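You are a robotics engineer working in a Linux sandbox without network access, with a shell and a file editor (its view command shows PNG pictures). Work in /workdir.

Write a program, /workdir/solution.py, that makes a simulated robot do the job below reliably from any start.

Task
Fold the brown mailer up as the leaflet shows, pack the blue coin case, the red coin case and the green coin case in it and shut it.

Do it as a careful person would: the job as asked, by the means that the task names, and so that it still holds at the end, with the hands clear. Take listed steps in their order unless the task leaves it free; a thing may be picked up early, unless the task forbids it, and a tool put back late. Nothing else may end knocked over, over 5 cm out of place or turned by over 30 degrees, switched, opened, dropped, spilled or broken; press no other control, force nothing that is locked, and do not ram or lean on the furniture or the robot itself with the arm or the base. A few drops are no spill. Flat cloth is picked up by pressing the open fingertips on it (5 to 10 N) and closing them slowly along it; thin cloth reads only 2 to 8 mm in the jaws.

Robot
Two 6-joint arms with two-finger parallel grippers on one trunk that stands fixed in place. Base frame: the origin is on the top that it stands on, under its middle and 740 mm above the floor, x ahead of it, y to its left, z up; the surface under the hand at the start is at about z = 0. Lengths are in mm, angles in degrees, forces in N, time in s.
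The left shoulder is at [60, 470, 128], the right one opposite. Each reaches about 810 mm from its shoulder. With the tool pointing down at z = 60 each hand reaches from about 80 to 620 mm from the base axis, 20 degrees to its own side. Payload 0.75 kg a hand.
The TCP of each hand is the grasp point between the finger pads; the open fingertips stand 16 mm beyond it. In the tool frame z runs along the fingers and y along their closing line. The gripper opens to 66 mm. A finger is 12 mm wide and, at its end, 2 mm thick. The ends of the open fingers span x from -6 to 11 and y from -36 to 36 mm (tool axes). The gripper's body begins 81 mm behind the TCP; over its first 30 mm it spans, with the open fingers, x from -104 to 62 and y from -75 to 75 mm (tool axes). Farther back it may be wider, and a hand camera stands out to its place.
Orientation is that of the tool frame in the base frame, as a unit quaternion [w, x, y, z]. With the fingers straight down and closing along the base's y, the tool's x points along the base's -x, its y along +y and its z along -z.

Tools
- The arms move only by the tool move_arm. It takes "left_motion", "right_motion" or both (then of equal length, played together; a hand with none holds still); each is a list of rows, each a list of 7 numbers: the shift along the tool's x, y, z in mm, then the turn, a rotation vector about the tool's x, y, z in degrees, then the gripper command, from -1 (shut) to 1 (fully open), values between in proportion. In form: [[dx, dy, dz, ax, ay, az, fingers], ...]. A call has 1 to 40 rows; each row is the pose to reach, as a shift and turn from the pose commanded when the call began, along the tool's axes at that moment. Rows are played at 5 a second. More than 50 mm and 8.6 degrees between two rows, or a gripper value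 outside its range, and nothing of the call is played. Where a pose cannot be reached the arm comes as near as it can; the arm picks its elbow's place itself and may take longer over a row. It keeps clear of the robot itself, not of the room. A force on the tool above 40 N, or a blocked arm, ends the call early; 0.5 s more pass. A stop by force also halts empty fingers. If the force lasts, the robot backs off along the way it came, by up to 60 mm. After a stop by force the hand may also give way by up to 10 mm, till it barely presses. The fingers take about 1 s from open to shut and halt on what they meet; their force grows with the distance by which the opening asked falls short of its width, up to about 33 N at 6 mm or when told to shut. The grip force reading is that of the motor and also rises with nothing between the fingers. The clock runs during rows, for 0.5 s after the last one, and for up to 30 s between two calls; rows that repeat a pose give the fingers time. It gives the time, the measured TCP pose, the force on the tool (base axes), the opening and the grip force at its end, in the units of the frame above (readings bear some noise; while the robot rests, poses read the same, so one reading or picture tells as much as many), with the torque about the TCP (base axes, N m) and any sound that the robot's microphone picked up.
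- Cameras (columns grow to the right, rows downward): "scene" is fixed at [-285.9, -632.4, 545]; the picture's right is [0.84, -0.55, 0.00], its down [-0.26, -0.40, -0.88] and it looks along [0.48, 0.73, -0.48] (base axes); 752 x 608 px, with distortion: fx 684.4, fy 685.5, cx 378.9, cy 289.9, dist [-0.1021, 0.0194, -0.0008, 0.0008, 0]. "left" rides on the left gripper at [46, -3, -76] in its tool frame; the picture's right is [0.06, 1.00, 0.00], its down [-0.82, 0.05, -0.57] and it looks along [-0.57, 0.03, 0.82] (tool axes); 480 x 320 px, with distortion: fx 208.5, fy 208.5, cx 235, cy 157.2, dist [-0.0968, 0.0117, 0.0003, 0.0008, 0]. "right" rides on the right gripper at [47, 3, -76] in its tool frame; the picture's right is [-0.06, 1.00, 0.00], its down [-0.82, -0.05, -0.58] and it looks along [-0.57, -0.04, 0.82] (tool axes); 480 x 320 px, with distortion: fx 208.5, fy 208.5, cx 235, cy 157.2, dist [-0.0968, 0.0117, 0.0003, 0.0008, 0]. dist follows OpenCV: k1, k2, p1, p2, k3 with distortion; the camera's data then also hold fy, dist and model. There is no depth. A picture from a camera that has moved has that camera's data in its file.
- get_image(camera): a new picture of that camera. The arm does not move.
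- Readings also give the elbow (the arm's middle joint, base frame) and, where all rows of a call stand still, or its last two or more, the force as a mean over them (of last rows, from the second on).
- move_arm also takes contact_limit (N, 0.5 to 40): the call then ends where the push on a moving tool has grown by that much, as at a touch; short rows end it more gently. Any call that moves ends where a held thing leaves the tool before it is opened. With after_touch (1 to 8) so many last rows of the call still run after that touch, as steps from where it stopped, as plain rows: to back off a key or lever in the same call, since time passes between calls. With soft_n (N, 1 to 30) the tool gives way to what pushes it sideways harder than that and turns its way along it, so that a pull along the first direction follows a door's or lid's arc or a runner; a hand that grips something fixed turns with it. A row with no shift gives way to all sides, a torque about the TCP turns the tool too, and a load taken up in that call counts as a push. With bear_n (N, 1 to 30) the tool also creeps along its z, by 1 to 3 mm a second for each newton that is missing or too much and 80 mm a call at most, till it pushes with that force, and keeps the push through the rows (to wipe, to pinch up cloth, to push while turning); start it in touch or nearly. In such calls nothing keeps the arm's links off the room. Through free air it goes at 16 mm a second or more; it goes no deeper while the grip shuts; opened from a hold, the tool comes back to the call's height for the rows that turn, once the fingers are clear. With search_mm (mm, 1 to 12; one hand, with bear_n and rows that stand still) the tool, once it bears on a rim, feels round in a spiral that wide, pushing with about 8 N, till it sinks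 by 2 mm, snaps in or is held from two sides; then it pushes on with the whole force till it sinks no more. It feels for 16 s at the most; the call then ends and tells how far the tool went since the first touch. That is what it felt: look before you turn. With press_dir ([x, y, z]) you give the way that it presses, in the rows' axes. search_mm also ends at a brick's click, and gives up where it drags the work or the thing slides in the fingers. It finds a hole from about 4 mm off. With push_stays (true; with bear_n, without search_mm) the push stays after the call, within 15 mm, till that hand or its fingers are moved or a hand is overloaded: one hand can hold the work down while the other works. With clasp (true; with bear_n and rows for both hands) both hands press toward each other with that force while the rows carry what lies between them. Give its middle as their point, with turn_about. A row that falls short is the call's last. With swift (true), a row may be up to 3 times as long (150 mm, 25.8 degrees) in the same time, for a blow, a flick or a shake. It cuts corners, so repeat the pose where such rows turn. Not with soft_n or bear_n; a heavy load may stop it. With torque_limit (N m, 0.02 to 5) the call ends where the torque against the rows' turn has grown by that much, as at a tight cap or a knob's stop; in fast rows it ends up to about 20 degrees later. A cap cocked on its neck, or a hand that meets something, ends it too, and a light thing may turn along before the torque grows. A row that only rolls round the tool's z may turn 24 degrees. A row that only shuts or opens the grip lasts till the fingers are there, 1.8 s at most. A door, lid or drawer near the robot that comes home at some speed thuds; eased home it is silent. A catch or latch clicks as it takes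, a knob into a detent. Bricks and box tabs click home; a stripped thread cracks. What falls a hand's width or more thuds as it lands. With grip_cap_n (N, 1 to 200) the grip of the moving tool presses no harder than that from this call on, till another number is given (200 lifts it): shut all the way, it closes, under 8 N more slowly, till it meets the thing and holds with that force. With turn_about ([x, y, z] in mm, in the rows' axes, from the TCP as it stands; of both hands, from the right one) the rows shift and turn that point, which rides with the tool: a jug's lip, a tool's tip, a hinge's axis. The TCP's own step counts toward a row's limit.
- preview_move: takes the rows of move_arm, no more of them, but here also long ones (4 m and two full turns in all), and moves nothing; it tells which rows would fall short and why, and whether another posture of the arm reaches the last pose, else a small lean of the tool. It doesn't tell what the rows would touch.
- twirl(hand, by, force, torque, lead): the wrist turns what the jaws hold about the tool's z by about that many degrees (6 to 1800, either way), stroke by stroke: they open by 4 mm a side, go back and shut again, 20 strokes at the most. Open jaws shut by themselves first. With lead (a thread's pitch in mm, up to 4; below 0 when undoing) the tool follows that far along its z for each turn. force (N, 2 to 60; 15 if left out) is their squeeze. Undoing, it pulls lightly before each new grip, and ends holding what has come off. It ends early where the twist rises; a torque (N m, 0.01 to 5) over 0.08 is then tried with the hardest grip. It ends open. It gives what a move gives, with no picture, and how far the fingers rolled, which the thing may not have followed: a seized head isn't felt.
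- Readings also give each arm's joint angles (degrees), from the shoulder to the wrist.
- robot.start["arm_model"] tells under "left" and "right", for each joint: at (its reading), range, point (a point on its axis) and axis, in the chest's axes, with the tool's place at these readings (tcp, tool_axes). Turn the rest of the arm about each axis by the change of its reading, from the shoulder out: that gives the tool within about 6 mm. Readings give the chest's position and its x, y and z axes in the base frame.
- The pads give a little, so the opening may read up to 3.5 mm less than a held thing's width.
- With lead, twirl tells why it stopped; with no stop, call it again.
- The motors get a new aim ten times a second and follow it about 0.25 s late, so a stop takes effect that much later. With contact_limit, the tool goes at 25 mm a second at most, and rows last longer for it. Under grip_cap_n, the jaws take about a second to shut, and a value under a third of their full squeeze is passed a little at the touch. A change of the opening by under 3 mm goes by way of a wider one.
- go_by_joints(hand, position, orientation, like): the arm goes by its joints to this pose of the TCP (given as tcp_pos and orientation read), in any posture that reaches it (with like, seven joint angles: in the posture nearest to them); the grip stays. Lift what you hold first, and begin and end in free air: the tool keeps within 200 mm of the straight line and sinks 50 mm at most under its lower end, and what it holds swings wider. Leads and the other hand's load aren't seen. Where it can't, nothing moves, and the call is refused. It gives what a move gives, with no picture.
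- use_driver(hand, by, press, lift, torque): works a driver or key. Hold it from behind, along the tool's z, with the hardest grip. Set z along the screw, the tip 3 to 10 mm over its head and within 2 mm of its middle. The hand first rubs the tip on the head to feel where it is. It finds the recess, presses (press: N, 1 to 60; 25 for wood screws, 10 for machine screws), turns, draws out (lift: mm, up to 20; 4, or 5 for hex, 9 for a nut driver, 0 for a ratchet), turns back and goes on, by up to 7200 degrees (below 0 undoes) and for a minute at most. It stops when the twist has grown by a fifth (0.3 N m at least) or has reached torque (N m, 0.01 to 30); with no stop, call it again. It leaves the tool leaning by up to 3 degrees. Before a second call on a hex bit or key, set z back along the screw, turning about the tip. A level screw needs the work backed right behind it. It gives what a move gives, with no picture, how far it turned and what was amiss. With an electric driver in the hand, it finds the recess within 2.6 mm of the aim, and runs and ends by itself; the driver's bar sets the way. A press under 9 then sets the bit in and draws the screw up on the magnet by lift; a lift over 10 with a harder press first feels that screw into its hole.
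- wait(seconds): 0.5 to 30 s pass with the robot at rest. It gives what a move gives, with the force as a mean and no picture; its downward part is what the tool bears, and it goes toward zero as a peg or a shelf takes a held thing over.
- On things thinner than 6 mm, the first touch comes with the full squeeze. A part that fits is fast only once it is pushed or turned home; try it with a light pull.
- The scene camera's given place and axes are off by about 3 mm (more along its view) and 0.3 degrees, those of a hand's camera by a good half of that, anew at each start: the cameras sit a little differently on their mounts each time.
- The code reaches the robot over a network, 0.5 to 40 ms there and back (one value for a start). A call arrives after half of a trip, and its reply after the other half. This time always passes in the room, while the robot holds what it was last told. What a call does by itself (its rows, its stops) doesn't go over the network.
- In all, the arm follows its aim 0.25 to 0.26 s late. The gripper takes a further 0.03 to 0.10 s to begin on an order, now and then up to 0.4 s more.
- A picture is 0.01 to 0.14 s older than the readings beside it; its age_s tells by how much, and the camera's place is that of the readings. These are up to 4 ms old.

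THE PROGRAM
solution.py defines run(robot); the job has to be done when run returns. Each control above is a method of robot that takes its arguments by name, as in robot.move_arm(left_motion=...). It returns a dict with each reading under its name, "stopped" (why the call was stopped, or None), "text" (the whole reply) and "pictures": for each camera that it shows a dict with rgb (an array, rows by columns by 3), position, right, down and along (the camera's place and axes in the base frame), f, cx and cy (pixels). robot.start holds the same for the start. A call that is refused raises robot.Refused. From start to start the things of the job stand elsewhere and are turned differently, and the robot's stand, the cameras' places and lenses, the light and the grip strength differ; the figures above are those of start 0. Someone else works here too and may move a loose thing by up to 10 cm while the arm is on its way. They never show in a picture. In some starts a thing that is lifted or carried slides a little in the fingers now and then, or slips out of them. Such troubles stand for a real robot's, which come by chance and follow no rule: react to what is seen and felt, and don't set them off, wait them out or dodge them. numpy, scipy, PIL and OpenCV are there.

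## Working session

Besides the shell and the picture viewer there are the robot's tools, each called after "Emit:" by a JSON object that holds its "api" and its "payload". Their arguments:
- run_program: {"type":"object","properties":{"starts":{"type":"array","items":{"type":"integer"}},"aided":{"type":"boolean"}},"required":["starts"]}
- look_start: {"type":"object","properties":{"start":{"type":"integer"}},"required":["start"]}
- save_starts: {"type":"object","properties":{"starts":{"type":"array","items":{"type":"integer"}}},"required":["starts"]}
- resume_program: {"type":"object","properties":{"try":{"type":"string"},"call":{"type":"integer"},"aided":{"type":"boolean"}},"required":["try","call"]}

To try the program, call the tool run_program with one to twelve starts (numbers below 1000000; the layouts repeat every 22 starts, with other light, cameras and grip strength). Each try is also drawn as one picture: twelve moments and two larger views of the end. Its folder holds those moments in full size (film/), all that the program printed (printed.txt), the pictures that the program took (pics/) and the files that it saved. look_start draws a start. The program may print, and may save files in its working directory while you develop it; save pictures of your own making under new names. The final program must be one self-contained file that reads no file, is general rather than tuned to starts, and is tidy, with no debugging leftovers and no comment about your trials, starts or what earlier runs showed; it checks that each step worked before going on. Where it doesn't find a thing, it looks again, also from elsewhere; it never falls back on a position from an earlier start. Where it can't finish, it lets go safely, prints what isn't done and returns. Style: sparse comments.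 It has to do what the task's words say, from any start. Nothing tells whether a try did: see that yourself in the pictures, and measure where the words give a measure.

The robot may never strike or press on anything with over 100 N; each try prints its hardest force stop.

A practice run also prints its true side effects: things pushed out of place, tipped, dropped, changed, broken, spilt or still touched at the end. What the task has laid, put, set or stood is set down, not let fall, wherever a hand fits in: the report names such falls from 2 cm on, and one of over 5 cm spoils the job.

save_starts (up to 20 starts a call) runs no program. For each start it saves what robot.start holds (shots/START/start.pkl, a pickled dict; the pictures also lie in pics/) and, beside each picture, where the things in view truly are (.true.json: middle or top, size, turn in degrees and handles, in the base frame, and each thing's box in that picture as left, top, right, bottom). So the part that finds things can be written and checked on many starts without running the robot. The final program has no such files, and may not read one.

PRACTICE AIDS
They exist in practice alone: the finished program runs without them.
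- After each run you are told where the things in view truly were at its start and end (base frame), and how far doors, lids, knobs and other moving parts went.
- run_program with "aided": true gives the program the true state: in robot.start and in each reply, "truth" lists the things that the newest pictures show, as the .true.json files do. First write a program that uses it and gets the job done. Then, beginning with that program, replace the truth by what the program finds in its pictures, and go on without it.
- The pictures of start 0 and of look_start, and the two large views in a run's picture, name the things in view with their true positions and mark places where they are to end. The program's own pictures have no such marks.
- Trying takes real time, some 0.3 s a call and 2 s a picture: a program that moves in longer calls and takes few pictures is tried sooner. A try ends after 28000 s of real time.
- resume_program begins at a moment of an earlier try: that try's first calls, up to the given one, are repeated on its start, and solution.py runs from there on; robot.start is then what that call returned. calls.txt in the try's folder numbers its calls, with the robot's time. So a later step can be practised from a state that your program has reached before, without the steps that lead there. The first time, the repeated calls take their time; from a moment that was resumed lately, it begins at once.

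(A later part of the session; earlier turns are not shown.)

Emit:
{"api": "run_program", "payload": {"starts": [66,67,68,69,70,72,73,74,75,76,77,93], "aided": true}}

```text
start 66: the program ran to its end; ended at 525 s after 377 calls; force stops 0; side effects: none; picture: runs/065_start66/film.png
truly, at the start (base frame, mm): brown mailer middle [119.0, 211.0, 2.0], turned -69.0 degrees; blue coin case middle [59.0, -206.0, 12.0], turned -114.0 degrees; brown mailer inside top [123.0, 212.0, 3.0], turned -69.0 degrees; red coin case middle [135.0, -245.0, 12.0], turned -122.0 degrees; green coin case middle [211.0, -283.0, 12.0], turned -111.0 degrees; red cloth middle [431.0, 130.0, 10.0], its own corners [[387.0, 323.0, 1.0], [374.0, -62.0, 1.0], [503.0, -63.0, 1.0], [478.0, 325.0, 2.0]], 41% lying open; brown mailer right lid wing middle [313.0, 176.0, 2.0], turned to -0.0 degrees (shut 90.0, open 0.0); brown mailer right back ear middle [238.0, 135.0, 2.0], turned to -0.0 degrees (shut 90.0, open 0.0); brown mailer right inner wall middle [187.0, 37.0, 2.0], turned to 0.0 degrees (shut 90.0, open 0.0); brown mailer right wall top middle [176.0, 67.0, 2.0], turned to 0.0 degrees (shut 90.0, open 0.0); brown mailer right outer wall middle [164.0, 97.0, 2.0], turned to -0.0 degrees (shut 90.0, open 0.0); brown mailer lid middle [275.0, 272.0, 2.0], turned to 0.3 degrees (shut 90.0, open 0.0); brown mailer tuck flap middle [349.0, 301.0, 3.0], turned to 0.0 degrees (shut 90.0, open 0.0); brown mailer back wall middle [198.0, 242.0, 2.0], turned to 0.1 degrees (shut 90.0, open 0.0); leaflet middle [628.0, 140.0, 133.0], turned -90.0 degrees; brown tray middle [460.0, -230.0, 15.0], turned -90.0 degrees
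truly, at the end (base frame, mm): brown mailer middle [199.0, 120.0, 2.0], turned -109.0 degrees; brown mailer back wall middle [252.0, 102.0, 31.0], turned to 88.4 degrees (shut 90.0, open 0.0); brown mailer lid middle [202.0, 119.0, 60.0], turned to 90.8 degrees (shut 90.0, open 0.0); brown mailer right back ear middle [199.0, 25.0, 30.0], turned to 89.5 degrees (shut 90.0, open 0.0); brown mailer tuck flap middle [150.0, 137.0, 35.0], turned to 88.1 degrees (shut 90.0, open 0.0); brown mailer front wall middle [145.0, 139.0, 30.0], turned to 87.2 degrees (shut 90.0, open 0.0); brown mailer right lid wing middle [175.0, 45.0, 39.0], turned to 98.6 degrees (shut 90.0, open 0.0); brown mailer right wall top middle [169.0, 35.0, 60.0], turned to 82.8 degrees (shut 90.0, open 0.0); brown mailer right inner wall middle [170.0, 39.0, 32.0], turned to 96.5 degrees (shut 90.0, open 0.0); brown mailer left wall top middle [229.0, 205.0, 60.0], turned to 79.3 degrees (shut 90.0, open 0.0); brown mailer right outer wall middle [168.0, 32.0, 31.0], turned to 89.5 degrees (shut 90.0, open 0.0); brown mailer right front ear middle [139.0, 46.0, 30.0], turned to 89.5 degrees (shut 90.0, open 0.0); brown mailer left inner wall middle [227.0, 202.0, 32.0], turned to 99.8 degrees (shut 90.0, open 0.0); brown mailer left outer wall middle [230.0, 208.0, 31.0], turned to 89.6 degrees (shut 90.0, open 0.0); red cloth middle [446.0, 133.0, 9.0], its own corners [[406.0, 321.0, 3.0], [369.0, -42.0, 1.0], [500.0, -62.0, 1.0], [519.0, 317.0, 2.0]], 44% lying open; leaflet middle [628.0, 140.0, 133.0], turned -90.0 degrees
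truly, parts that move: brown mailer right lid wing turns from 90 (shut) to 0 (open) degrees: -0 at the start, -0 to 172 on the way, 98.6 at the end; brown mailer right back ear turns from 90 (shut) to 0 (open) degrees: -0 at the start, -27.4 to 157 on the way, 89.5 at the end; brown mailer right inner wall turns from 90 (shut) to 0 (open) degrees: 0 at the start, 0 to 119.3 on the way, 96.5 at the end; brown mailer right wall top turns from 90 (shut) to 0 (open) degrees: 0 at the start, 0 to 90.3 on the way, 82.8 at the end; brown mailer right outer wall turns from 90 (shut) to 0 (open) degrees: -0 at the start, -1.4 to 90.5 on the way, 89.5 at the end; brown mailer lid turns from 90 (shut) to 0 (open) degrees: 0.3 at the start, -0.1 to 90.8 on the way, 90.8 at the end; brown mailer tuck flap turns from 90 (shut) to 0 (open) degrees: 0 at the start, 0 to 110.8 on the way, 88.1 at the end; brown mailer back wall turns from 90 (shut) to 0 (open) degrees: 0.1 at the start, 0 to 147.6 on the way, 88.4 at the end

start 67: the program ran to its end; ended at 577 s after 404 calls; force stops 0; side effects: none; picture: runs/065_start67/film.png
truly, at the start (base frame, mm): brown mailer middle [56.0, 194.0, 2.0], turned -108.0 degrees; blue coin case middle [169.0, -271.0, 12.0], turned 46.0 degrees; brown mailer inside top [60.0, 193.0, 3.0], turned -108.0 degrees; red coin case middle [111.0, -208.0, 12.0], turned 38.0 degrees; green coin case middle [54.0, -146.0, 12.0], turned 49.0 degrees; brown tray middle [460.0, -180.0, 15.0], turned -90.0 degrees; brown mailer tuck flap middle [290.0, 117.0, 2.0], turned to -0.0 degrees (shut 90.0, open 0.0); red cloth middle [432.0, 180.0, 10.0], its own corners [[387.0, 373.0, 1.0], [374.0, -13.0, 1.0], [503.0, -13.0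, 1.0], [478.0, 375.0, 2.0]], 41% lying open; brown mailer lid middle [215.0, 142.0, 2.0], turned to -0.0 degrees (shut 90.0, open 0.0); brown mailer left lid wing middle [248.0, 240.0, 2.0], turned to 0.0 degrees (shut 90.0, open 0.0); ring light middle [465.0, -430.0, 126.0], turned -90.0 degrees; yellow plug middle [248.0, -406.0, 6.0], turned 0.0 degrees; brown mailer right lid wing middle [184.0, 43.0, 2.0], turned to 0.0 degrees (shut 90.0, open 0.0); brown mailer back wall middle [136.0, 168.0, 2.0], turned to -0.0 degrees (shut 90.0, open 0.0); grey goods tray middle [111.0, -208.0, 6.0], turned 43.0 degrees; brown mailer left back ear middle [170.0, 277.0, 2.0], turned to 0.0 degrees (shut 90.0, open 0.0)
truly, at the end (base frame, mm): brown mailer back wall middle [253.0, 105.0, 31.0], turned to 89.4 degrees (shut 90.0, open 0.0); brown mailer lid middle [202.0, 122.0, 60.0], turned to 90.5 degrees (shut 90.0, open 0.0); brown mailer tuck flap middle [150.0, 140.0, 34.0], turned to 88.5 degrees (shut 90.0, open 0.0); brown mailer right lid wing middle [175.0, 48.0, 39.0], turned to 99.5 degrees (shut 90.0, open 0.0); brown mailer right wall top middle [170.0, 38.0, 60.0], turned to 81.5 degrees (shut 90.0, open 0.0); brown mailer front wall middle [146.0, 141.0, 30.0], turned to 86.7 degrees (shut 90.0, open 0.0); brown mailer right inner wall middle [172.0, 41.0, 32.0], turned to 97.7 degrees (shut 90.0, open 0.0); brown mailer right outer wall middle [169.0, 34.0, 31.0], turned to 89.6 degrees (shut 90.0, open 0.0); brown mailer left wall top middle [229.0, 208.0, 60.0], turned to 82.4 degrees (shut 90.0, open 0.0); brown mailer right front ear middle [140.0, 48.0, 31.0], turned to 89.5 degrees (shut 90.0, open 0.0); brown mailer left inner wall middle [228.0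, 205.0, 32.0], turned to 96.8 degrees (shut 90.0, open 0.0); brown mailer left outer wall middle [230.0, 211.0, 31.0], turned to 89.5 degrees (shut 90.0, open 0.0); red cloth middle [432.0, 180.0, 10.0], its own corners [[387.0, 373.0, 1.0], [374.0, -13.0, 1.0], [503.0, -13.0, 1.0], [478.0, 375.0, 2.0]], 41% lying open; brown tray middle [460.0, -180.0, 15.0], turned -90.0 degrees; grey goods tray middle [111.0, -208.0, 6.0], turned 43.0 degrees; leaflet middle [631.0, 162.0, 133.0], turned -88.0 degrees
truly, parts that move: brown mailer tuck flap turns from 90 (shut) to 0 (open) degrees: -0 at the start, -0.4 to 114 on the way, 88.5 at the end; brown mailer lid turns from 90 (shut) to 0 (open) degrees: -0 at the start, -0.1 to 90.5 on the way, 90.5 at the end; brown mailer left lid wing turns from 90 (shut) to 0 (open) degrees: 0 at the start, 0 to 172 on the way, 99.5 at the end; brown mailer right lid wing turns from 90 (shut) to 0 (open) degrees: 0 at the start, 0 to 172 on the way, 99.5 at the end; brown mailer back wall turns from 90 (shut) to 0 (open) degrees: -0 at the start, -0 to 148.3 on the way, 89.4 at the end; brown mailer left back ear turns from 90 (shut) to 0 (open) degrees: 0 at the start, -11.6 to 160.1 on the way, 89.5 at the end; brown mailer right back ear turns from 90 (shut) to 0 (open) degrees: 0 at the start, -27.9 to 148.5 on the way, 89.5 at the end; brown mailer right inner wall turns from 90 (shut) to 0 (open) degrees: 0 at the start, 0 to 118.9 on the way, 97.7 at the end
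Letting go: out of reach.
While withdrawing, out of reach.
Letting go: the green coin case is not where it was.

start 68: the program ran to its end; ended at 500 s after 356 calls; force stops 0; side effects: none; picture: runs/065_start68/film.png
truly, at the start (base frame, mm): brown mailer middle [107.0, 254.0, 2.0], turned -64.0 degrees; blue coin case middle [60.0, -152.0, 12.0], turned -82.0 degrees; brown mailer inside top [111.0, 256.0, 3.0], turned -64.0 degrees; red coin case middle [145.0, -145.0, 12.0], turned -90.0 degrees; green coin case middle [230.0, -137.0, 12.0], turned -79.0 degrees; brown mailer right inner wall middle [189.0, 86.0, 2.0], turned to 0.0 degrees (shut 90.0, open 0.0); brown mailer right wall top middle [175.0, 114.0, 2.0], turned to 0.0 degrees (shut 90.0, open 0.0); full nickel tube middle [415.0, 512.0, 42.0], turned 90.0 degrees; brown mailer right back ear middle [232.0, 187.0, 2.0], turned to 0.0 degrees (shut 90.0, open 0.0); brown mailer tuck flap middle [329.0, 361.0, 2.0], turned to -0.0 degrees (shut 90.0, open 0.0); brown mailer right outer wall middle [161.0, 144.0, 2.0], turned to -0.0 degrees (shut 90.0, open 0.0); white push cap middle [350.0, 512.0, 7.0], turned 90.0 degrees; brown mailer lid middle [258.0, 327.0, 2.0], turned to -0.0 degrees (shut 90.0, open 0.0); full nickel tube middle [415.0, 575.0, 42.0], turned 90.0 degrees; grey goods tray middle [145.0, -145.0, 6.0], turned -85.0 degrees; brown mailer right lid wing middle [304.0, 234.0, 2.0], turned to 0.0 degrees (shut 90.0, open 0.0)
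truly, at the end (base frame, mm): brown mailer middle [206.0, 126.0, 2.0], turned -109.0 degrees; brown mailer back wall middle [259.0, 108.0, 31.0], turned to 89.6 degrees (shut 90.0, open 0.0); brown mailer lid middle [208.0, 125.0, 58.0], turned to 91.7 degrees (shut 90.0, open 0.0); brown mailer tuck flap middle [157.0, 143.0, 32.0], turned to 87.5 degrees (shut 90.0, open 0.0); brown mailer front wall middle [151.0, 144.0, 30.0], turned to 85.8 degrees (shut 90.0, open 0.0); brown mailer right lid wing middle [182.0, 51.0, 37.0], turned to 99.7 degrees (shut 90.0, open 0.0); brown mailer right wall top middle [177.0, 40.0, 60.0], turned to 80.3 degrees (shut 90.0, open 0.0); brown mailer right inner wall middle [178.0, 44.0, 32.0], turned to 98.9 degrees (shut 90.0, open 0.0); brown mailer right outer wall middle [176.0, 37.0, 31.0], turned to 89.6 degrees (shut 90.0, open 0.0); brown mailer left wall top middle [235.0, 211.0, 60.0], turned to 81.2 degrees (shut 90.0, open 0.0); brown mailer right front ear middle [145.0, 51.0, 31.0], turned to 89.5 degrees (shut 90.0, open 0.0); brown mailer left inner wall middle [234.0, 207.0, 32.0], turned to 98.0 degrees (shut 90.0, open 0.0); brown mailer left outer wall middle [236.0, 214.0, 31.0], turned to 89.6 degrees (shut 90.0, open 0.0); red cloth middle [432.0, 230.0, 10.0], its own corners [[387.0, 423.0, 1.0], [374.0, 37.0, 1.0], [503.0, 37.0, 1.0], [478.0, 425.0, 2.0]], 41% lying open; brown tray middle [460.0, -130.0, 15.0], turned -90.0 degrees; grey goods tray middle [145.0, -145.0, 6.0], turned -85.0 degrees
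truly, parts that move: brown mailer right inner wall turns from 90 (shut) to 0 (open) degrees: 0 at the start, 0 to 119 on the way, 98.9 at the end; brown mailer right wall top turns from 90 (shut) to 0 (open) degrees: 0 at the start, 0 to 92.6 on the way, 80.3 at the end; brown mailer right back ear turns from 90 (shut) to 0 (open) degrees: 0 at the start, -27.8 to 155.3 on the way, 89.5 at the end; brown mailer tuck flap turns from 90 (shut) to 0 (open) degrees: -0 at the start, -0 to 110.1 on the way, 87.5 at the end; brown mailer right outer wall turns from 90 (shut) to 0 (open) degrees: -0 at the start, -0.7 to 90.5 on the way, 89.6 at the end; brown mailer lid turns from 90 (shut) to 0 (open) degrees: -0 at the start, -0 to 91.7 on the way, 91.7 at the end; brown mailer right lid wing turns from 90 (shut) to 0 (open) degrees: 0 at the start, 0 to 171.5 on the way, 99.7 at the end; brown mailer left lid wing turns from 90 (shut) to 0 (open) degrees: 0 at the start, 0 to 172 on the way, 99.5 at the end

start 69: the program ran to its end; ended at 534 s after 385 calls; force stops 0; side effects: none; picture: runs/065_start69/film.png
truly, at the start (base frame, mm): brown mailer middle [122.0, 155.0, 2.0], turned -79.0 degrees; blue coin case middle [20.0, -146.0, 12.0], turned -98.0 degrees; brown mailer inside top [126.0, 156.0, 3.0], turned -79.0 degrees; red coin case middle [104.0, -162.0, 12.0], turned -106.0 degrees; green coin case middle [187.0, -178.0, 12.0], turned -95.0 degrees; brown mailer right lid wing middle [308.0, 87.0, 2.0], turned to -0.0 degrees (shut 90.0, open 0.0); red cloth middle [430.0, 131.0, 10.0], its own corners [[372.0, 320.0, 1.0], [375.0, -61.0, 1.0], [502.0, -63.0, 1.0], [478.0, 325.0, 2.0]], 42% lying open; brown mailer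 lid middle [287.0, 188.0, 2.0], turned to 0.6 degrees (shut 90.0, open 0.0); brown mailer tuck flap middle [364.0, 204.0, 3.0], turned to 0.2 degrees (shut 90.0, open 0.0); brown mailer right back ear middle [227.0, 59.0, 2.0], turned to 0.0 degrees (shut 90.0, open 0.0); brown mailer back wall middle [205.0, 172.0, 2.0], turned to -0.0 degrees (shut 90.0, open 0.0); brown tray middle [460.0, -230.0, 15.0], turned -90.0 degrees; brown mailer left lid wing middle [267.0, 289.0, 2.0], turned to -0.0 degrees (shut 90.0, open 0.0); brown mailer right inner wall middle [160.0, -28.0, 2.0], turned to -0.0 degrees (shut 90.0, open 0.0); grey goods tray middle [104.0, -162.0, 6.0], turned -101.0 degrees; brown mailer right outer wall middle [147.0, 35.0, 2.0], turned to 0.2 degrees (shut 90.0, open 0.0)
truly, at the end (base frame, mm): brown mailer middle [193.0, 116.0, 2.0], turned -110.0 degrees; brown mailer back wall middle [246.0, 96.0, 31.0], turned to 88.3 degrees (shut 90.0, open 0.0); brown mailer lid middle [196.0, 115.0, 58.0], turned to 93.2 degrees (shut 90.0, open 0.0); brown mailer right back ear middle [192.0, 20.0, 30.0], turned to 89.5 degrees (shut 90.0, open 0.0); brown mailer tuck flap middle [144.0, 133.0, 31.0], turned to 85.9 degrees (shut 90.0, open 0.0); brown mailer front wall middle [139.0, 135.0, 30.0], turned to 87.5 degrees (shut 90.0, open 0.0); brown mailer right lid wing middle [169.0, 41.0, 37.0], turned to 98.9 degrees (shut 90.0, open 0.0); brown mailer right wall top middle [162.0, 31.0, 60.0], turned to 78.1 degrees (shut 90.0, open 0.0); brown mailer right inner wall middle [163.0, 34.0, 32.0], turned to 101.1 degrees (shut 90.0, open 0.0); brown mailer left wall top middle [223.0, 201.0, 60.0], turned to 80.5 degrees (shut 90.0, open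 0.0); brown mailer right outer wall middle [161.0, 28.0, 31.0], turned to 89.6 degrees (shut 90.0, open 0.0); brown mailer right front ear middle [132.0, 42.0, 30.0], turned to 89.5 degrees (shut 90.0, open 0.0); brown mailer left inner wall middle [222.0, 197.0, 32.0], turned to 98.7 degrees (shut 90.0, open 0.0); brown mailer left outer wall middle [225.0, 204.0, 31.0], turned to 89.6 degrees (shut 90.0, open 0.0); red cloth middle [440.0, 136.0, 10.0], its own corners [[376.0, 292.0, 1.0], [385.0, -21.0, 1.0], [490.0, -65.0, 1.0], [488.0, 325.0, 2.0]], 42% lying open; grey goods tray middle [104.0, -162.0, 6.0], turned -101.0 degrees
truly, parts that move: brown mailer right lid wing turns from 90 (shut) to 0 (open) degrees: -0 at the start, -0.1 to 171.1 on the way, 98.9 at the end; brown mailer lid turns from 90 (shut) to 0 (open) degrees: 0.6 at the start, -0 to 93.2 on the way, 93.2 at the end; brown mailer tuck flap turns from 90 (shut) to 0 (open) degrees: 0.2 at the start, -1.2 to 112.7 on the way, 85.9 at the end; brown mailer right back ear turns from 90 (shut) to 0 (open) degrees: 0 at the start, -27.8 to 158.6 on the way, 89.5 at the end; brown mailer back wall turns from 90 (shut) to 0 (open) degrees: -0 at the start, -0 to 148.1 on the way, 88.3 at the end; brown mailer left lid wing turns from 90 (shut) to 0 (open) degrees: -0 at the start, -0.3 to 171.4 on the way, 99.3 at the end; brown mailer right inner wall turns from 90 (shut) to 0 (open) degrees: -0 at the start, -0 to 119 on the way, 101.1 at the end; brown mailer right outer wall turns from 90 (shut) to 0 (open) degrees: 0.2 at the start, -0.8 to 90.5 on the way, 89.6 at the end

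start 70: the program ran to its end; ended at 506 s after 360 calls; force stops 0; side effects: none; picture: runs/065_start70/film.png
truly, at the start (base frame, mm): brown mailer middle [29.0, 206.0, 2.0], turned -79.0 degrees; blue coin case middle [146.0, -70.0, 12.0], turned -160.0 degrees; brown mailer inside top [33.0, 207.0, 3.0], turned -79.0 degrees; red coin case middle [171.0, -151.0, 12.0], turned -168.0 degrees; green coin case middle [197.0, -233.0, 12.0], turned -157.0 degrees; brown tray middle [460.0, -130.0, 15.0], turned -90.0 degrees; brown mailer tuck flap middle [271.0, 255.0, 2.0], turned to -0.0 degrees (shut 90.0, open 0.0); brown mailer right lid wing middle [215.0, 138.0, 2.0], turned to 0.0 degrees (shut 90.0, open 0.0); red cloth middle [432.0, 230.0, 10.0], its own corners [[387.0, 423.0, 1.0], [374.0, 37.0, 1.0], [503.0, 37.0, 1.0], [478.0, 425.0, 2.0]], 41% lying open; grey goods tray middle [171.0, -151.0, 6.0], turned -163.0 degrees; brown mailer lid middle [193.0, 239.0, 2.0], turned to -0.0 degrees (shut 90.0, open 0.0); brown mailer right back ear middle [133.0, 111.0, 2.0], turned to 0.0 degrees (shut 90.0, open 0.0); brown mailer left lid wing middle [174.0, 341.0, 2.0], turned to 0.0 degrees (shut 90.0, open 0.0); brown mailer right inner wall middle [66.0, 23.0, 2.0], turned to 0.0 degrees (shut 90.0, open 0.0); brown mailer back wall middle [112.0, 223.0, 2.0], turned to -0.0 degrees (shut 90.0, open 0.0); full nickel tube middle [415.0, 512.0, 42.0], turned 90.0 degrees
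truly, at the end (base frame, mm): brown mailer middle [204.0, 123.0, 2.0], turned -108.0 degrees; brown mailer back wall middle [257.0, 106.0, 31.0], turned to 89.2 degrees (shut 90.0, open 0.0); brown mailer lid middle [206.0, 122.0, 58.0], turned to 92.8 degrees (shut 90.0, open 0.0); brown mailer tuck flap middle [155.0, 139.0, 30.0], turned to 86.5 degrees (shut 90.0, open 0.0); brown mailer front wall middle [150.0, 141.0, 30.0], turned to 86.9 degrees (shut 90.0, open 0.0); brown mailer right lid wing middle [182.0, 47.0, 37.0], turned to 98.8 degrees (shut 90.0, open 0.0); brown mailer right wall top middle [176.0, 37.0, 60.0], turned to 78.7 degrees (shut 90.0, open 0.0); brown mailer right inner wall middle [177.0, 41.0, 32.0], turned to 100.4 degrees (shut 90.0, open 0.0); brown mailer left wall top middle [232.0, 209.0, 60.0], turned to 88.1 degrees (shut 90.0, open 0.0); brown mailer right outer wall middle [175.0, 34.0, 31.0], turned to 89.6 degrees (shut 90.0, open 0.0); brown mailer right front ear middle [145.0, 47.0, 30.0], turned to 89.5 degrees (shut 90.0, open 0.0); brown mailer left inner wall middle [231.0, 205.0, 31.0], turned to 91.2 degrees (shut 90.0, open 0.0); brown mailer left outer wall middle [233.0, 212.0, 31.0], turned to 89.5 degrees (shut 90.0, open 0.0); red cloth middle [432.0, 230.0, 10.0], its own corners [[387.0, 423.0, 1.0], [374.0, 37.0, 1.0], [503.0, 37.0, 1.0], [478.0, 425.0, 2.0]], 41% lying open; brown tray middle [460.0, -130.0, 15.0], turned -90.0 degrees; grey goods tray middle [179.0, -160.0, 6.0], turned -166.0 degrees
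truly, parts that move: brown mailer tuck flap turns from 90 (shut) to 0 (open) degrees: -0 at the start, -0 to 108.9 on the way, 86.5 at the end; brown mailer right lid wing turns from 90 (shut) to 0 (open) degrees: 0 at the start, 0 to 170.9 on the way, 98.8 at the end; brown mailer lid turns from 90 (shut) to 0 (open) degrees: -0 at the start, -0.1 to 92.8 on the way, 92.8 at the end; brown mailer right back ear turns from 90 (shut) to 0 (open) degrees: 0 at the start, -28.7 to 153.3 on the way, 89.5 at the end; brown mailer left lid wing turns from 90 (shut) to 0 (open) degrees: 0 at the start, 0 to 172 on the way, 99.3 at the end; brown mailer right inner wall turns from 90 (shut) to 0 (open) degrees: 0 at the start, 0 to 119.1 on the way, 100.4 at the end; brown mailer back wall turns from 90 (shut) to 0 (open) degrees: -0 at the start, -0 to 148.5 on the way, 89.2 at the end; brown mailer right wall top turns from 90 (shut) to 0 (open) degrees: 0 at the start, -0.1 to 90.7 on the way, 78.7 at the end

start 72: the program ran to its end; ended at 518 s after 374 calls; force stops 0; side effects: none; picture: runs/065_start72/film.png
truly, at the start (base frame, mm): brown mailer middle [57.0, 178.0, 2.0], turned -75.0 degrees; blue coin case middle [63.0, -183.0, 12.0], turned -89.0 degrees; red coin case middle [148.0, -186.0, 12.0], turned -97.0 degrees; green coin case middle [233.0, -189.0, 12.0], turned -86.0 degrees; red cloth middle [432.0, 130.0, 10.0], its own corners [[387.0, 323.0, 1.0], [374.0, -62.0, 1.0], [503.0, -63.0, 1.0], [478.0, 325.0, 2.0]], 41% lying open; brown mailer right lid wing middle [246.0, 122.0, 2.0], turned to 0.0 degrees (shut 90.0, open 0.0); brown mailer tuck flap middle [295.0, 243.0, 2.0], turned to -0.0 degrees (shut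 90.0, open 0.0); grey goods tray middle [148.0, -186.0, 6.0], turned -92.0 degrees; brown tray middle [460.0, -230.0, 15.0], turned -90.0 degrees; brown mailer right back ear middle [167.0, 90.0, 2.0], turned to 0.0 degrees (shut 90.0, open 0.0); brown mailer lid middle [219.0, 222.0, 2.0], turned to -0.0 degrees (shut 90.0, open 0.0); leaflet middle [622.0, 152.0, 133.0], turned -94.0 degrees; brown mailer back wall middle [139.0, 200.0, 2.0], turned to -0.0 degrees (shut 90.0, open 0.0); brown mailer right wall top middle [98.0, 29.0, 2.0], turned to 0.0 degrees (shut 90.0, open 0.0); brown mailer right inner wall middle [106.0, -2.0, 2.0], turned to 0.0 degrees (shut 90.0, open 0.0); brown mailer right outer wall middle [89.0, 60.0, 2.0], turned to -0.0 degrees (shut 90.0, open 0.0)
truly, at the end (base frame, mm): brown mailer middle [204.0, 121.0, 2.0], turned -110.0 degrees; brown mailer back wall middle [258.0, 102.0, 31.0], turned to 87.9 degrees (shut 90.0, open 0.0); brown mailer lid middle [208.0, 120.0, 60.0], turned to 91.7 degrees (shut 90.0, open 0.0); brown mailer right back ear middle [203.0, 26.0, 30.0], turned to 89.5 degrees (shut 90.0, open 0.0); brown mailer tuck flap middle [156.0, 139.0, 35.0], turned to 87.2 degrees (shut 90.0, open 0.0); brown mailer front wall middle [151.0, 141.0, 30.0], turned to 86.6 degrees (shut 90.0, open 0.0); brown mailer right lid wing middle [180.0, 46.0, 39.0], turned to 98.4 degrees (shut 90.0, open 0.0); brown mailer right wall top middle [173.0, 37.0, 60.0], turned to 78.5 degrees (shut 90.0, open 0.0); brown mailer right inner wall middle [174.0, 40.0, 32.0], turned to 100.6 degrees (shut 90.0, open 0.0); brown mailer left wall top middle [236.0, 206.0, 60.0], turned to 80.7 degrees (shut 90.0, open 0.0); brown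 mailer right outer wall middle [172.0, 33.0, 31.0], turned to 89.6 degrees (shut 90.0, open 0.0); brown mailer right front ear middle [142.0, 48.0, 31.0], turned to 89.5 degrees (shut 90.0, open 0.0); red cloth middle [432.0, 130.0, 10.0], its own corners [[387.0, 323.0, 1.0], [374.0, -62.0, 1.0], [503.0, -63.0, 1.0], [478.0, 325.0, 2.0]], 41% lying open; brown mailer left inner wall middle [234.0, 202.0, 32.0], turned to 98.5 degrees (shut 90.0, open 0.0); brown mailer left outer wall middle [237.0, 209.0, 31.0], turned to 89.6 degrees (shut 90.0, open 0.0); grey goods tray middle [148.0, -186.0, 6.0], turned -92.0 degrees
truly, parts that move: brown mailer right lid wing turns from 90 (shut) to 0 (open) degrees: 0 at the start, -0.1 to 170.1 on the way, 98.4 at the end; brown mailer tuck flap turns from 90 (shut) to 0 (open) degrees: -0 at the start, -0 to 109.7 on the way, 87.2 at the end; brown mailer right back ear turns from 90 (shut) to 0 (open) degrees: 0 at the start, -27.8 to 150.7 on the way, 89.5 at the end; brown mailer lid turns from 90 (shut) to 0 (open) degrees: -0 at the start, -0.1 to 91.7 on the way, 91.7 at the end; brown mailer back wall turns from 90 (shut) to 0 (open) degrees: -0 at the start, -0.1 to 148 on the way, 87.9 at the end; brown mailer right wall top turns from 90 (shut) to 0 (open) degrees: 0 at the start, 0 to 91.8 on the way, 78.5 at the end; brown mailer right inner wall turns from 90 (shut) to 0 (open) degrees: 0 at the start, 0 to 119.3 on the way, 100.6 at the end; brown mailer right outer wall turns from 90 (shut) to 0 (open) degrees: -0 at the start, -2.3 to 90.6 on the way, 89.6 at the end
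Letting go: the blue coin case is not where it was.

start 73: the program ran to its end; ended at 587 s after 421 calls; force stops 0; side effects: none; picture: runs/065_start73/film.png
truly, at the start (base frame, mm): brown mailer middle [127.0, 150.0, 2.0], turned -85.0 degrees; blue coin case middle [214.0, -195.0, 12.0], turned 118.0 degrees; brown mailer inside top [131.0, 151.0, 3.0], turned -85.0 degrees; red coin case middle [137.0, -232.0, 12.0], turned 110.0 degrees; green coin case middle [60.0, -268.0, 12.0], turned 121.0 degrees; brown mailer right lid wing middle [305.0, 63.0, 2.0], turned to -0.0 degrees (shut 90.0, open 0.0); red cloth middle [432.0, 130.0, 10.0], its own corners [[385.0, 322.0, 1.0], [374.0, -63.0, 1.0], [503.0, -63.0, 1.0], [478.0, 325.0, 2.0]], 41% lying open; brown mailer right back ear middle [221.0, 44.0, 2.0], turned to -0.0 degrees (shut 90.0, open 0.0); brown mailer tuck flap middle [373.0, 173.0, 3.0], turned to 0.1 degrees (shut 90.0, open 0.0); ring light middle [465.0, -480.0, 126.0], turned -90.0 degrees; brown mailer lid middle [294.0, 166.0, 2.0], turned to 0.4 degrees (shut 90.0, open 0.0); brown tray middle [460.0, -230.0, 15.0], turned -90.0 degrees; brown mailer back wall middle [212.0, 158.0, 2.0], turned to 0.2 degrees (shut 90.0, open 0.0); brown mailer right outer wall middle [139.0, 28.0, 2.0], turned to 0.0 degrees (shut 90.0, open 0.0); brown mailer right wall top middle [142.0, -4.0, 2.0], turned to -0.0 degrees (shut 90.0, open 0.0); brown mailer right inner wall middle [145.0, -35.0, 2.0], turned to -0.0 degrees (shut 90.0, open 0.0)
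truly, at the end (base frame, mm): brown mailer middle [204.0, 126.0, 2.0], turned -108.0 degrees; brown mailer back wall middle [257.0, 108.0, 31.0], turned to 89.0 degrees (shut 90.0, open 0.0); brown mailer lid middle [206.0, 125.0, 59.0], turned to 91.5 degrees (shut 90.0, open 0.0); brown mailer tuck flap middle [155.0, 142.0, 33.0], turned to 87.5 degrees (shut 90.0, open 0.0); brown mailer right lid wing middle [181.0, 50.0, 38.0], turned to 98.1 degrees (shut 90.0, open 0.0); brown mailer front wall middle [149.0, 144.0, 30.0], turned to 85.8 degrees (shut 90.0, open 0.0); brown mailer right wall top middle [176.0, 40.0, 60.0], turned to 79.2 degrees (shut 90.0, open 0.0); brown mailer right inner wall middle [177.0, 44.0, 32.0], turned to 99.9 degrees (shut 90.0, open 0.0); brown mailer right outer wall middle [175.0, 37.0, 31.0], turned to 89.6 degrees (shut 90.0, open 0.0); brown mailer left wall top middle [232.0, 212.0, 60.0], turned to 81.2 degrees (shut 90.0, open 0.0); brown mailer right front ear middle [144.0, 51.0, 31.0], turned to 89.5 degrees (shut 90.0, open 0.0); brown mailer left inner wall middle [231.0, 208.0, 32.0], turned to 98.0 degrees (shut 90.0, open 0.0); brown mailer left outer wall middle [233.0, 215.0, 31.0], turned to 89.6 degrees (shut 90.0, open 0.0); red cloth middle [458.0, 139.0, 9.0], its own corners [[375.0, 300.0, 6.0], [382.0, -14.0, 1.0], [500.0, -67.0, 1.0], [520.0, 321.0, 2.0]], 44% lying open; leaflet middle [629.0, 137.0, 133.0], turned -90.0 degrees; brown tray middle [460.0, -230.0, 15.0], turned -90.0 degrees
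truly, parts that move: brown mailer right lid wing turns from 90 (shut) to 0 (open) degrees: -0 at the start, -0.1 to 169.4 on the way, 98.1 at the end; brown mailer right back ear turns from 90 (shut) to 0 (open) degrees: -0 at the start, -29.4 to 153.2 on the way, 89.5 at the end; brown mailer tuck flap turns from 90 (shut) to 0 (open) degrees: 0.1 at the start, -0.6 to 110.2 on the way, 87.5 at the end; brown mailer lid turns from 90 (shut) to 0 (open) degrees: 0.4 at the start, 0.1 to 91.5 on the way, 91.5 at the end; brown mailer back wall turns from 90 (shut) to 0 (open) degrees: 0.2 at the start, -0 to 148.7 on the way, 89 at the end; brown mailer right outer wall turns from 90 (shut) to 0 (open) degrees: 0 at the start, -0.1 to 90.5 on the way, 89.6 at the end; brown mailer right wall top turns from 90 (shut) to 0 (open) degrees: -0 at the start, -0.1 to 93.7 on the way, 79.2 at the end; brown mailer right inner wall turns from 90 (shut) to 0 (open) degrees: -0 at the start, -0.1 to 115.5 on the way, 99.9 at the end

start 74: the program ran to its end; ended at 506 s after 354 calls; force stops 0; side effects: none; picture: runs/065_start74/film.png
truly, at the start (base frame, mm): brown mailer middle [64.0, 169.0, 2.0], turned -109.0 degrees; blue coin case middle [147.0, -106.0, 12.0], turned -176.0 degrees; brown mailer inside top [67.0, 168.0, 3.0], turned -109.0 degrees; red coin case middle [148.0, -191.0, 12.0], turned 176.0 degrees; green coin case middle [149.0, -276.0, 12.0], turned -173.0 degrees; brown mailer tuck flap middle [298.0, 91.0, 2.0], turned to -0.0 degrees (shut 90.0, open 0.0); red cloth middle [432.0, 180.0, 10.0], its own corners [[387.0, 373.0, 1.0], [374.0, -12.0, 1.0], [503.0, -13.0, 1.0], [478.0, 375.0, 2.0]], 41% lying open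; brown mailer lid middle [222.0, 116.0, 2.0], turned to -0.0 degrees (shut 90.0, open 0.0); brown mailer left lid wing middle [256.0, 214.0, 2.0], turned to 0.0 degrees (shut 90.0, open 0.0); brown mailer right lid wing middle [190.0, 18.0, 2.0], turned to 0.0 degrees (shut 90.0, open 0.0); brown mailer back wall middle [144.0, 142.0, 2.0], turned to -0.0 degrees (shut 90.0, open 0.0); leaflet middle [620.0, 178.0, 133.0], turned -92.0 degrees; brown mailer left back ear middle [179.0, 251.0, 2.0], turned to 0.0 degrees (shut 90.0, open 0.0); brown mailer right back ear middle [106.0, 34.0, 2.0], turned to 0.0 degrees (shut 90.0, open 0.0); grey goods tray middle [148.0, -191.0, 6.0], turned -179.0 degrees; brown tray middle [460.0, -180.0, 15.0], turned -90.0 degrees
truly, at the end (base frame, mm): brown mailer back wall middle [251.0, 105.0, 31.0], turned to 88.9 degrees (shut 90.0, open 0.0); brown mailer lid middle [201.0, 122.0, 60.0], turned to 90.5 degrees (shut 90.0, open 0.0); brown mailer tuck flap middle [150.0, 141.0, 35.0], turned to 88.4 degrees (shut 90.0, open 0.0); brown mailer right lid wing middle [174.0, 49.0, 39.0], turned to 99.5 degrees (shut 90.0, open 0.0); brown mailer front wall middle [145.0, 142.0, 30.0], turned to 86.5 degrees (shut 90.0, open 0.0); brown mailer right wall top middle [169.0, 38.0, 60.0], turned to 81.4 degrees (shut 90.0, open 0.0); brown mailer right inner wall middle [170.0, 42.0, 32.0], turned to 97.8 degrees (shut 90.0, open 0.0); brown mailer right outer wall middle [167.0, 35.0, 31.0], turned to 89.6 degrees (shut 90.0, open 0.0); brown mailer left wall top middle [229.0, 208.0, 60.0], turned to 81.3 degrees (shut 90.0, open 0.0); brown mailer right front ear middle [138.0, 49.0, 31.0], turned to 89.5 degrees (shut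 90.0, open 0.0); brown mailer left inner wall middle [227.0, 205.0, 32.0], turned to 97.9 degrees (shut 90.0, open 0.0); brown mailer left outer wall middle [230.0, 211.0, 31.0], turned to 89.6 degrees (shut 90.0, open 0.0); red cloth middle [432.0, 180.0, 10.0], its own corners [[387.0, 373.0, 1.0], [374.0, -12.0, 1.0], [503.0, -13.0, 1.0], [478.0, 375.0, 2.0]], 41% lying open; brown tray middle [460.0, -180.0, 15.0], turned -90.0 degrees; grey goods tray middle [148.0, -191.0, 6.0], turned -179.0 degrees; leaflet middle [620.0, 178.0, 133.0], turned -92.0 degrees
truly, parts that move: brown mailer tuck flap turns from 90 (shut) to 0 (open) degrees: -0 at the start, -0 to 109 on the way, 88.4 at the end; brown mailer lid turns from 90 (shut) to 0 (open) degrees: -0 at the start, -0 to 90.5 on the way, 90.5 at the end; brown mailer left lid wing turns from 90 (shut) to 0 (open) degrees: 0 at the start, 0 to 170.7 on the way, 98.8 at the end; brown mailer right lid wing turns from 90 (shut) to 0 (open) degrees: 0 at the start, 0 to 172 on the way, 99.5 at the end; brown mailer back wall turns from 90 (shut) to 0 (open) degrees: -0 at the start, -0 to 148.1 on the way, 88.9 at the end; brown mailer left back ear turns from 90 (shut) to 0 (open) degrees: 0 at the start, -11.8 to 158.1 on the way, 89.5 at the end; brown mailer right back ear turns from 90 (shut) to 0 (open) degrees: 0 at the start, -27.9 to 157.3 on the way, 89.5 at the end; brown mailer right inner wall turns from 90 (shut) to 0 (open) degrees: 0 at the start, 0 to 115.7 on the way, 97.8 at the end

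start 75: the program ran to its end; ended at 528 s after 373 calls; force stops 0; side effects: none; picture: runs/065_start75/film.png
truly, at the start (base frame, mm): brown mailer middle [106.0, 166.0, 2.0], turned -75.0 degrees; blue coin case middle [59.0, -151.0, 12.0], turned -88.0 degrees; brown mailer inside top [109.0, 167.0, 3.0], turned -75.0 degrees; red coin case middle [144.0, -153.0, 12.0], turned -96.0 degrees; green coin case middle [229.0, -154.0, 12.0], turned -85.0 degrees; brown mailer lid middle [268.0, 208.0, 2.0], turned to -0.0 degrees (shut 90.0, open 0.0); brown mailer tuck flap middle [344.0, 228.0, 2.0], turned to -0.0 degrees (shut 90.0, open 0.0); brown mailer right lid wing middle [294.0, 109.0, 2.0], turned to 0.0 degrees (shut 90.0, open 0.0); brown tray middle [460.0, -230.0, 15.0], turned -90.0 degrees; red cloth middle [432.0, 130.0, 10.0], its own corners [[387.0, 323.0, 1.0], [374.0, -63.0, 1.0], [503.0, -63.0, 1.0], [478.0, 325.0, 2.0]], 41% lying open; brown mailer back wall middle [188.0, 187.0, 2.0], turned to -0.0 degrees (shut 90.0, open 0.0); grey goods tray middle [144.0, -153.0, 6.0], turned -91.0 degrees; brown mailer right back ear middle [215.0, 76.0, 2.0], turned to 0.0 degrees (shut 90.0, open 0.0); brown mailer left lid wing middle [243.0, 308.0, 2.0], turned to 0.0 degrees (shut 90.0, open 0.0); brown mailer right inner wall middle [152.0, -14.0, 2.0], turned to 0.0 degrees (shut 90.0, open 0.0); brown mailer right wall top middle [144.0, 16.0, 2.0], turned to 0.0 degrees (shut 90.0, open 0.0)
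truly, at the end (base frame, mm): brown mailer middle [198.0, 125.0, 2.0], turned -109.0 degrees; brown mailer back wall middle [251.0, 107.0, 31.0], turned to 88.9 degrees (shut 90.0, open 0.0); brown mailer lid middle [201.0, 124.0, 59.0], turned to 91.7 degrees (shut 90.0, open 0.0); brown mailer tuck flap middle [149.0, 142.0, 33.0], turned to 87.2 degrees (shut 90.0, open 0.0); brown mailer front wall middle [144.0, 144.0, 30.0], turned to 85.2 degrees (shut 90.0, open 0.0); brown mailer right lid wing middle [175.0, 50.0, 38.0], turned to 98.6 degrees (shut 90.0, open 0.0); brown mailer right wall top middle [169.0, 40.0, 60.0], turned to 81.3 degrees (shut 90.0, open 0.0); brown mailer right inner wall middle [170.0, 43.0, 32.0], turned to 97.9 degrees (shut 90.0, open 0.0); brown mailer left wall top middle [228.0, 210.0, 60.0], turned to 81.2 degrees (shut 90.0, open 0.0); brown mailer right outer wall middle [168.0, 37.0, 31.0], turned to 89.6 degrees (shut 90.0, open 0.0); brown mailer right front ear middle [137.0, 51.0, 31.0], turned to 89.5 degrees (shut 90.0, open 0.0); brown mailer left front ear middle [196.0, 221.0, 31.0], turned to 89.5 degrees (shut 90.0, open 0.0); brown mailer left inner wall middle [227.0, 207.0, 32.0], turned to 98.0 degrees (shut 90.0, open 0.0); brown mailer left outer wall middle [229.0, 213.0, 31.0], turned to 89.6 degrees (shut 90.0, open 0.0); red cloth middle [446.0, 131.0, 10.0], its own corners [[402.0, 311.0, 1.0], [368.0, -47.0, 1.0], [502.0, -63.0, 1.0], [495.0, 323.0, 2.0]], 37% lying open; grey goods tray middle [144.0, -153.0, 6.0], turned -91.0 degrees
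truly, parts that move: brown mailer lid turns from 90 (shut) to 0 (open) degrees: -0 at the start, -0.2 to 91.7 on the way, 91.7 at the end; brown mailer tuck flap turns from 90 (shut) to 0 (open) degrees: -0 at the start, -0 to 107.7 on the way, 87.2 at the end; brown mailer right lid wing turns from 90 (shut) to 0 (open) degrees: 0 at the start, 0 to 169.9 on the way, 98.6 at the end; brown mailer back wall turns from 90 (shut) to 0 (open) degrees: -0 at the start, -0 to 148.4 on the way, 88.9 at the end; brown mailer right back ear turns from 90 (shut) to 0 (open) degrees: 0 at the start, -28.4 to 149.2 on the way, 89.5 at the end; brown mailer left lid wing turns from 90 (shut) to 0 (open) degrees: 0 at the start, 0 to 172 on the way, 99.7 at the end; brown mailer right inner wall turns from 90 (shut) to 0 (open) degrees: 0 at the start, 0 to 113 on the way, 97.9 at the end; brown mailer right wall top turns from 90 (shut) to 0 (open) degrees: 0 at the start, 0 to 92.5 on the way, 81.3 at the end

start 76: the program ran to its end; ended at 492 s after 352 calls; force stops 0; side effects: none; picture: runs/065_start76/film.png
truly, at the start (base frame, mm): brown mailer middle [60.0, 206.0, 2.0], turned -62.0 degrees; blue coin case middle [221.0, -246.0, 12.0], turned 7.0 degrees; red coin case middle [215.0, -161.0, 12.0], turned -1.0 degrees; green coin case middle [209.0, -76.0, 12.0], turned 10.0 degrees; red cloth middle [432.0, 130.0, 10.0], its own corners [[387.0, 323.0, 1.0], [374.0, -62.0, 1.0], [503.0, -63.0, 1.0], [478.0, 325.0, 2.0]], 41% lying open; brown mailer right lid wing middle [257.0, 193.0, 2.0], turned to 0.0 degrees (shut 90.0, open 0.0); grey goods tray middle [215.0, -161.0, 6.0], turned 4.0 degrees; brown mailer tuck flap middle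 [278.0, 321.0, 2.0], turned to -0.0 degrees (shut 90.0, open 0.0); full nickel tube middle [415.0, 413.0, 42.0], turned 90.0 degrees; brown tray middle [460.0, -230.0, 15.0], turned -90.0 degrees; leaflet middle [612.0, 142.0, 133.0], turned -88.0 degrees; brown mailer lid middle [208.0, 284.0, 2.0], turned to -0.0 degrees (shut 90.0, open 0.0); brown mailer right back ear middle [187.0, 144.0, 2.0], turned to 0.0 degrees (shut 90.0, open 0.0); white push cap middle [350.0, 413.0, 7.0], turned 90.0 degrees; brown mailer right inner wall middle [147.0, 41.0, 2.0], turned to 0.0 degrees (shut 90.0, open 0.0); brown mailer back wall middle [135.0, 245.0, 2.0], turned to -0.0 degrees (shut 90.0, open 0.0)
truly, at the end (base frame, mm): brown mailer middle [205.0, 123.0, 2.0], turned -109.0 degrees; brown mailer back wall middle [257.0, 104.0, 31.0], turned to 89.8 degrees (shut 90.0, open 0.0); brown mailer lid middle [206.0, 122.0, 59.0], turned to 90.8 degrees (shut 90.0, open 0.0); brown mailer tuck flap middle [155.0, 140.0, 33.0], turned to 88.4 degrees (shut 90.0, open 0.0); brown mailer front wall middle [151.0, 141.0, 30.0], turned to 86.7 degrees (shut 90.0, open 0.0); brown mailer right lid wing middle [180.0, 48.0, 38.0], turned to 98.7 degrees (shut 90.0, open 0.0); brown mailer right wall top middle [175.0, 37.0, 60.0], turned to 80.6 degrees (shut 90.0, open 0.0); brown mailer right inner wall middle [176.0, 41.0, 32.0], turned to 98.6 degrees (shut 90.0, open 0.0); brown mailer right outer wall middle [174.0, 34.0, 31.0], turned to 89.6 degrees (shut 90.0, open 0.0); brown mailer left wall top middle [234.0, 208.0, 60.0], turned to 82.4 degrees (shut 90.0, open 0.0); brown mailer right front ear middle [144.0, 48.0, 31.0], turned to 89.5 degrees (shut 90.0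, open 0.0); red cloth middle [432.0, 130.0, 10.0], its own corners [[387.0, 323.0, 1.0], [374.0, -62.0, 1.0], [503.0, -63.0, 1.0], [478.0, 325.0, 2.0]], 41% lying open; brown mailer left inner wall middle [233.0, 204.0, 32.0], turned to 96.9 degrees (shut 90.0, open 0.0); brown mailer left outer wall middle [235.0, 211.0, 31.0], turned to 89.5 degrees (shut 90.0, open 0.0); grey goods tray middle [215.0, -161.0, 6.0], turned 4.0 degrees; leaflet middle [612.0, 142.0, 133.0], turned -88.0 degrees
truly, parts that move: brown mailer right lid wing turns from 90 (shut) to 0 (open) degrees: 0 at the start, 0 to 170.6 on the way, 98.7 at the end; brown mailer tuck flap turns from 90 (shut) to 0 (open) degrees: -0 at the start, -0 to 110.5 on the way, 88.4 at the end; brown mailer lid turns from 90 (shut) to 0 (open) degrees: -0 at the start, -0.1 to 90.8 on the way, 90.8 at the end; brown mailer right back ear turns from 90 (shut) to 0 (open) degrees: 0 at the start, -27.8 to 154.8 on the way, 89.5 at the end; brown mailer right inner wall turns from 90 (shut) to 0 (open) degrees: 0 at the start, 0 to 111.3 on the way, 98.6 at the end; brown mailer back wall turns from 90 (shut) to 0 (open) degrees: -0 at the start, -0 to 148 on the way, 89.8 at the end; brown mailer right wall top turns from 90 (shut) to 0 (open) degrees: 0 at the start, 0 to 90 on the way, 80.6 at the end; brown mailer right outer wall turns from 90 (shut) to 0 (open) degrees: -0 at the start, -0.2 to 90.7 on the way, 89.6 at the end

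start 77: the program ran to its end; ended at 551 s after 395 calls; force stops 0; side effects: none; picture: runs/065_start77/film.png
truly, at the start (base frame, mm): brown mailer middle [106.0, 201.0, 2.0], turned -98.0 degrees; blue coin case middle [196.0, -172.0, 12.0], turned 132.0 degrees; brown mailer inside top [110.0, 200.0, 3.0], turned -98.0 degrees; red coin case middle [129.0, -225.0, 12.0], turned 124.0 degrees; green coin case middle [63.0, -278.0, 12.0], turned 135.0 degrees; brown mailer tuck flap middle [350.0, 168.0, 2.0], turned to -0.0 degrees (shut 90.0, open 0.0); red cloth middle [432.0, 130.0, 10.0], its own corners [[387.0, 323.0, 1.0], [374.0, -62.0, 1.0], [503.0, -63.0, 1.0], [478.0, 325.0, 2.0]], 41% lying open; brown mailer right lid wing middle [259.0, 76.0, 2.0], turned to 0.0 degrees (shut 90.0, open 0.0); brown mailer lid middle [272.0, 178.0, 2.0], turned to -0.0 degrees (shut 90.0, open 0.0); brown mailer right back ear middle [173.0, 76.0, 2.0], turned to 0.0 degrees (shut 90.0, open 0.0); brown tray middle [460.0, -230.0, 15.0], turned -90.0 degrees; brown mailer back wall middle [190.0, 189.0, 2.0], turned to -0.0 degrees (shut 90.0, open 0.0); brown mailer left lid wing middle [286.0, 281.0, 2.0], turned to 0.0 degrees (shut 90.0, open 0.0); grey goods tray middle [129.0, -225.0, 6.0], turned 129.0 degrees; leaflet middle [623.0, 136.0, 133.0], turned -86.0 degrees; brown mailer left back ear middle [204.0, 303.0, 2.0], turned to 0.0 degrees (shut 90.0, open 0.0)
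truly, at the end (base frame, mm): brown mailer middle [199.0, 129.0, 2.0], turned -108.0 degrees; brown mailer back wall middle [252.0, 113.0, 31.0], turned to 89.9 degrees (shut 90.0, open 0.0); brown mailer lid middle [201.0, 129.0, 58.0], turned to 91.4 degrees (shut 90.0, open 0.0); brown mailer tuck flap middle [149.0, 145.0, 32.0], turned to 87.8 degrees (shut 90.0, open 0.0); brown mailer front wall middle [144.0, 147.0, 30.0], turned to 85.3 degrees (shut 90.0, open 0.0); brown mailer right wall top middle [172.0, 43.0, 60.0], turned to 81.1 degrees (shut 90.0, open 0.0); brown mailer right lid wing middle [177.0, 54.0, 37.0], turned to 99.2 degrees (shut 90.0, open 0.0); brown mailer right inner wall middle [173.0, 47.0, 32.0], turned to 98.1 degrees (shut 90.0, open 0.0); brown mailer left wall top middle [226.0, 215.0, 60.0], turned to 82.4 degrees (shut 90.0, open 0.0); brown mailer right outer wall middle [171.0, 40.0, 31.0], turned to 89.6 degrees (shut 90.0, open 0.0); brown mailer right front ear middle [140.0, 53.0, 31.0], turned to 89.5 degrees (shut 90.0, open 0.0); brown mailer left inner wall middle [225.0, 212.0, 32.0], turned to 96.8 degrees (shut 90.0, open 0.0); brown mailer left outer wall middle [227.0, 218.0, 31.0], turned to 89.5 degrees (shut 90.0, open 0.0); red cloth middle [442.0, 129.0, 11.0], its own corners [[373.0, 297.0, 1.0], [368.0, -51.0, 1.0], [502.0, -63.0, 1.0], [480.0, 325.0, 2.0]], 37% lying open; leaflet middle [623.0, 136.0, 133.0], turned -86.0 degrees; brown tray middle [460.0, -230.0, 15.0], turned -90.0 degrees
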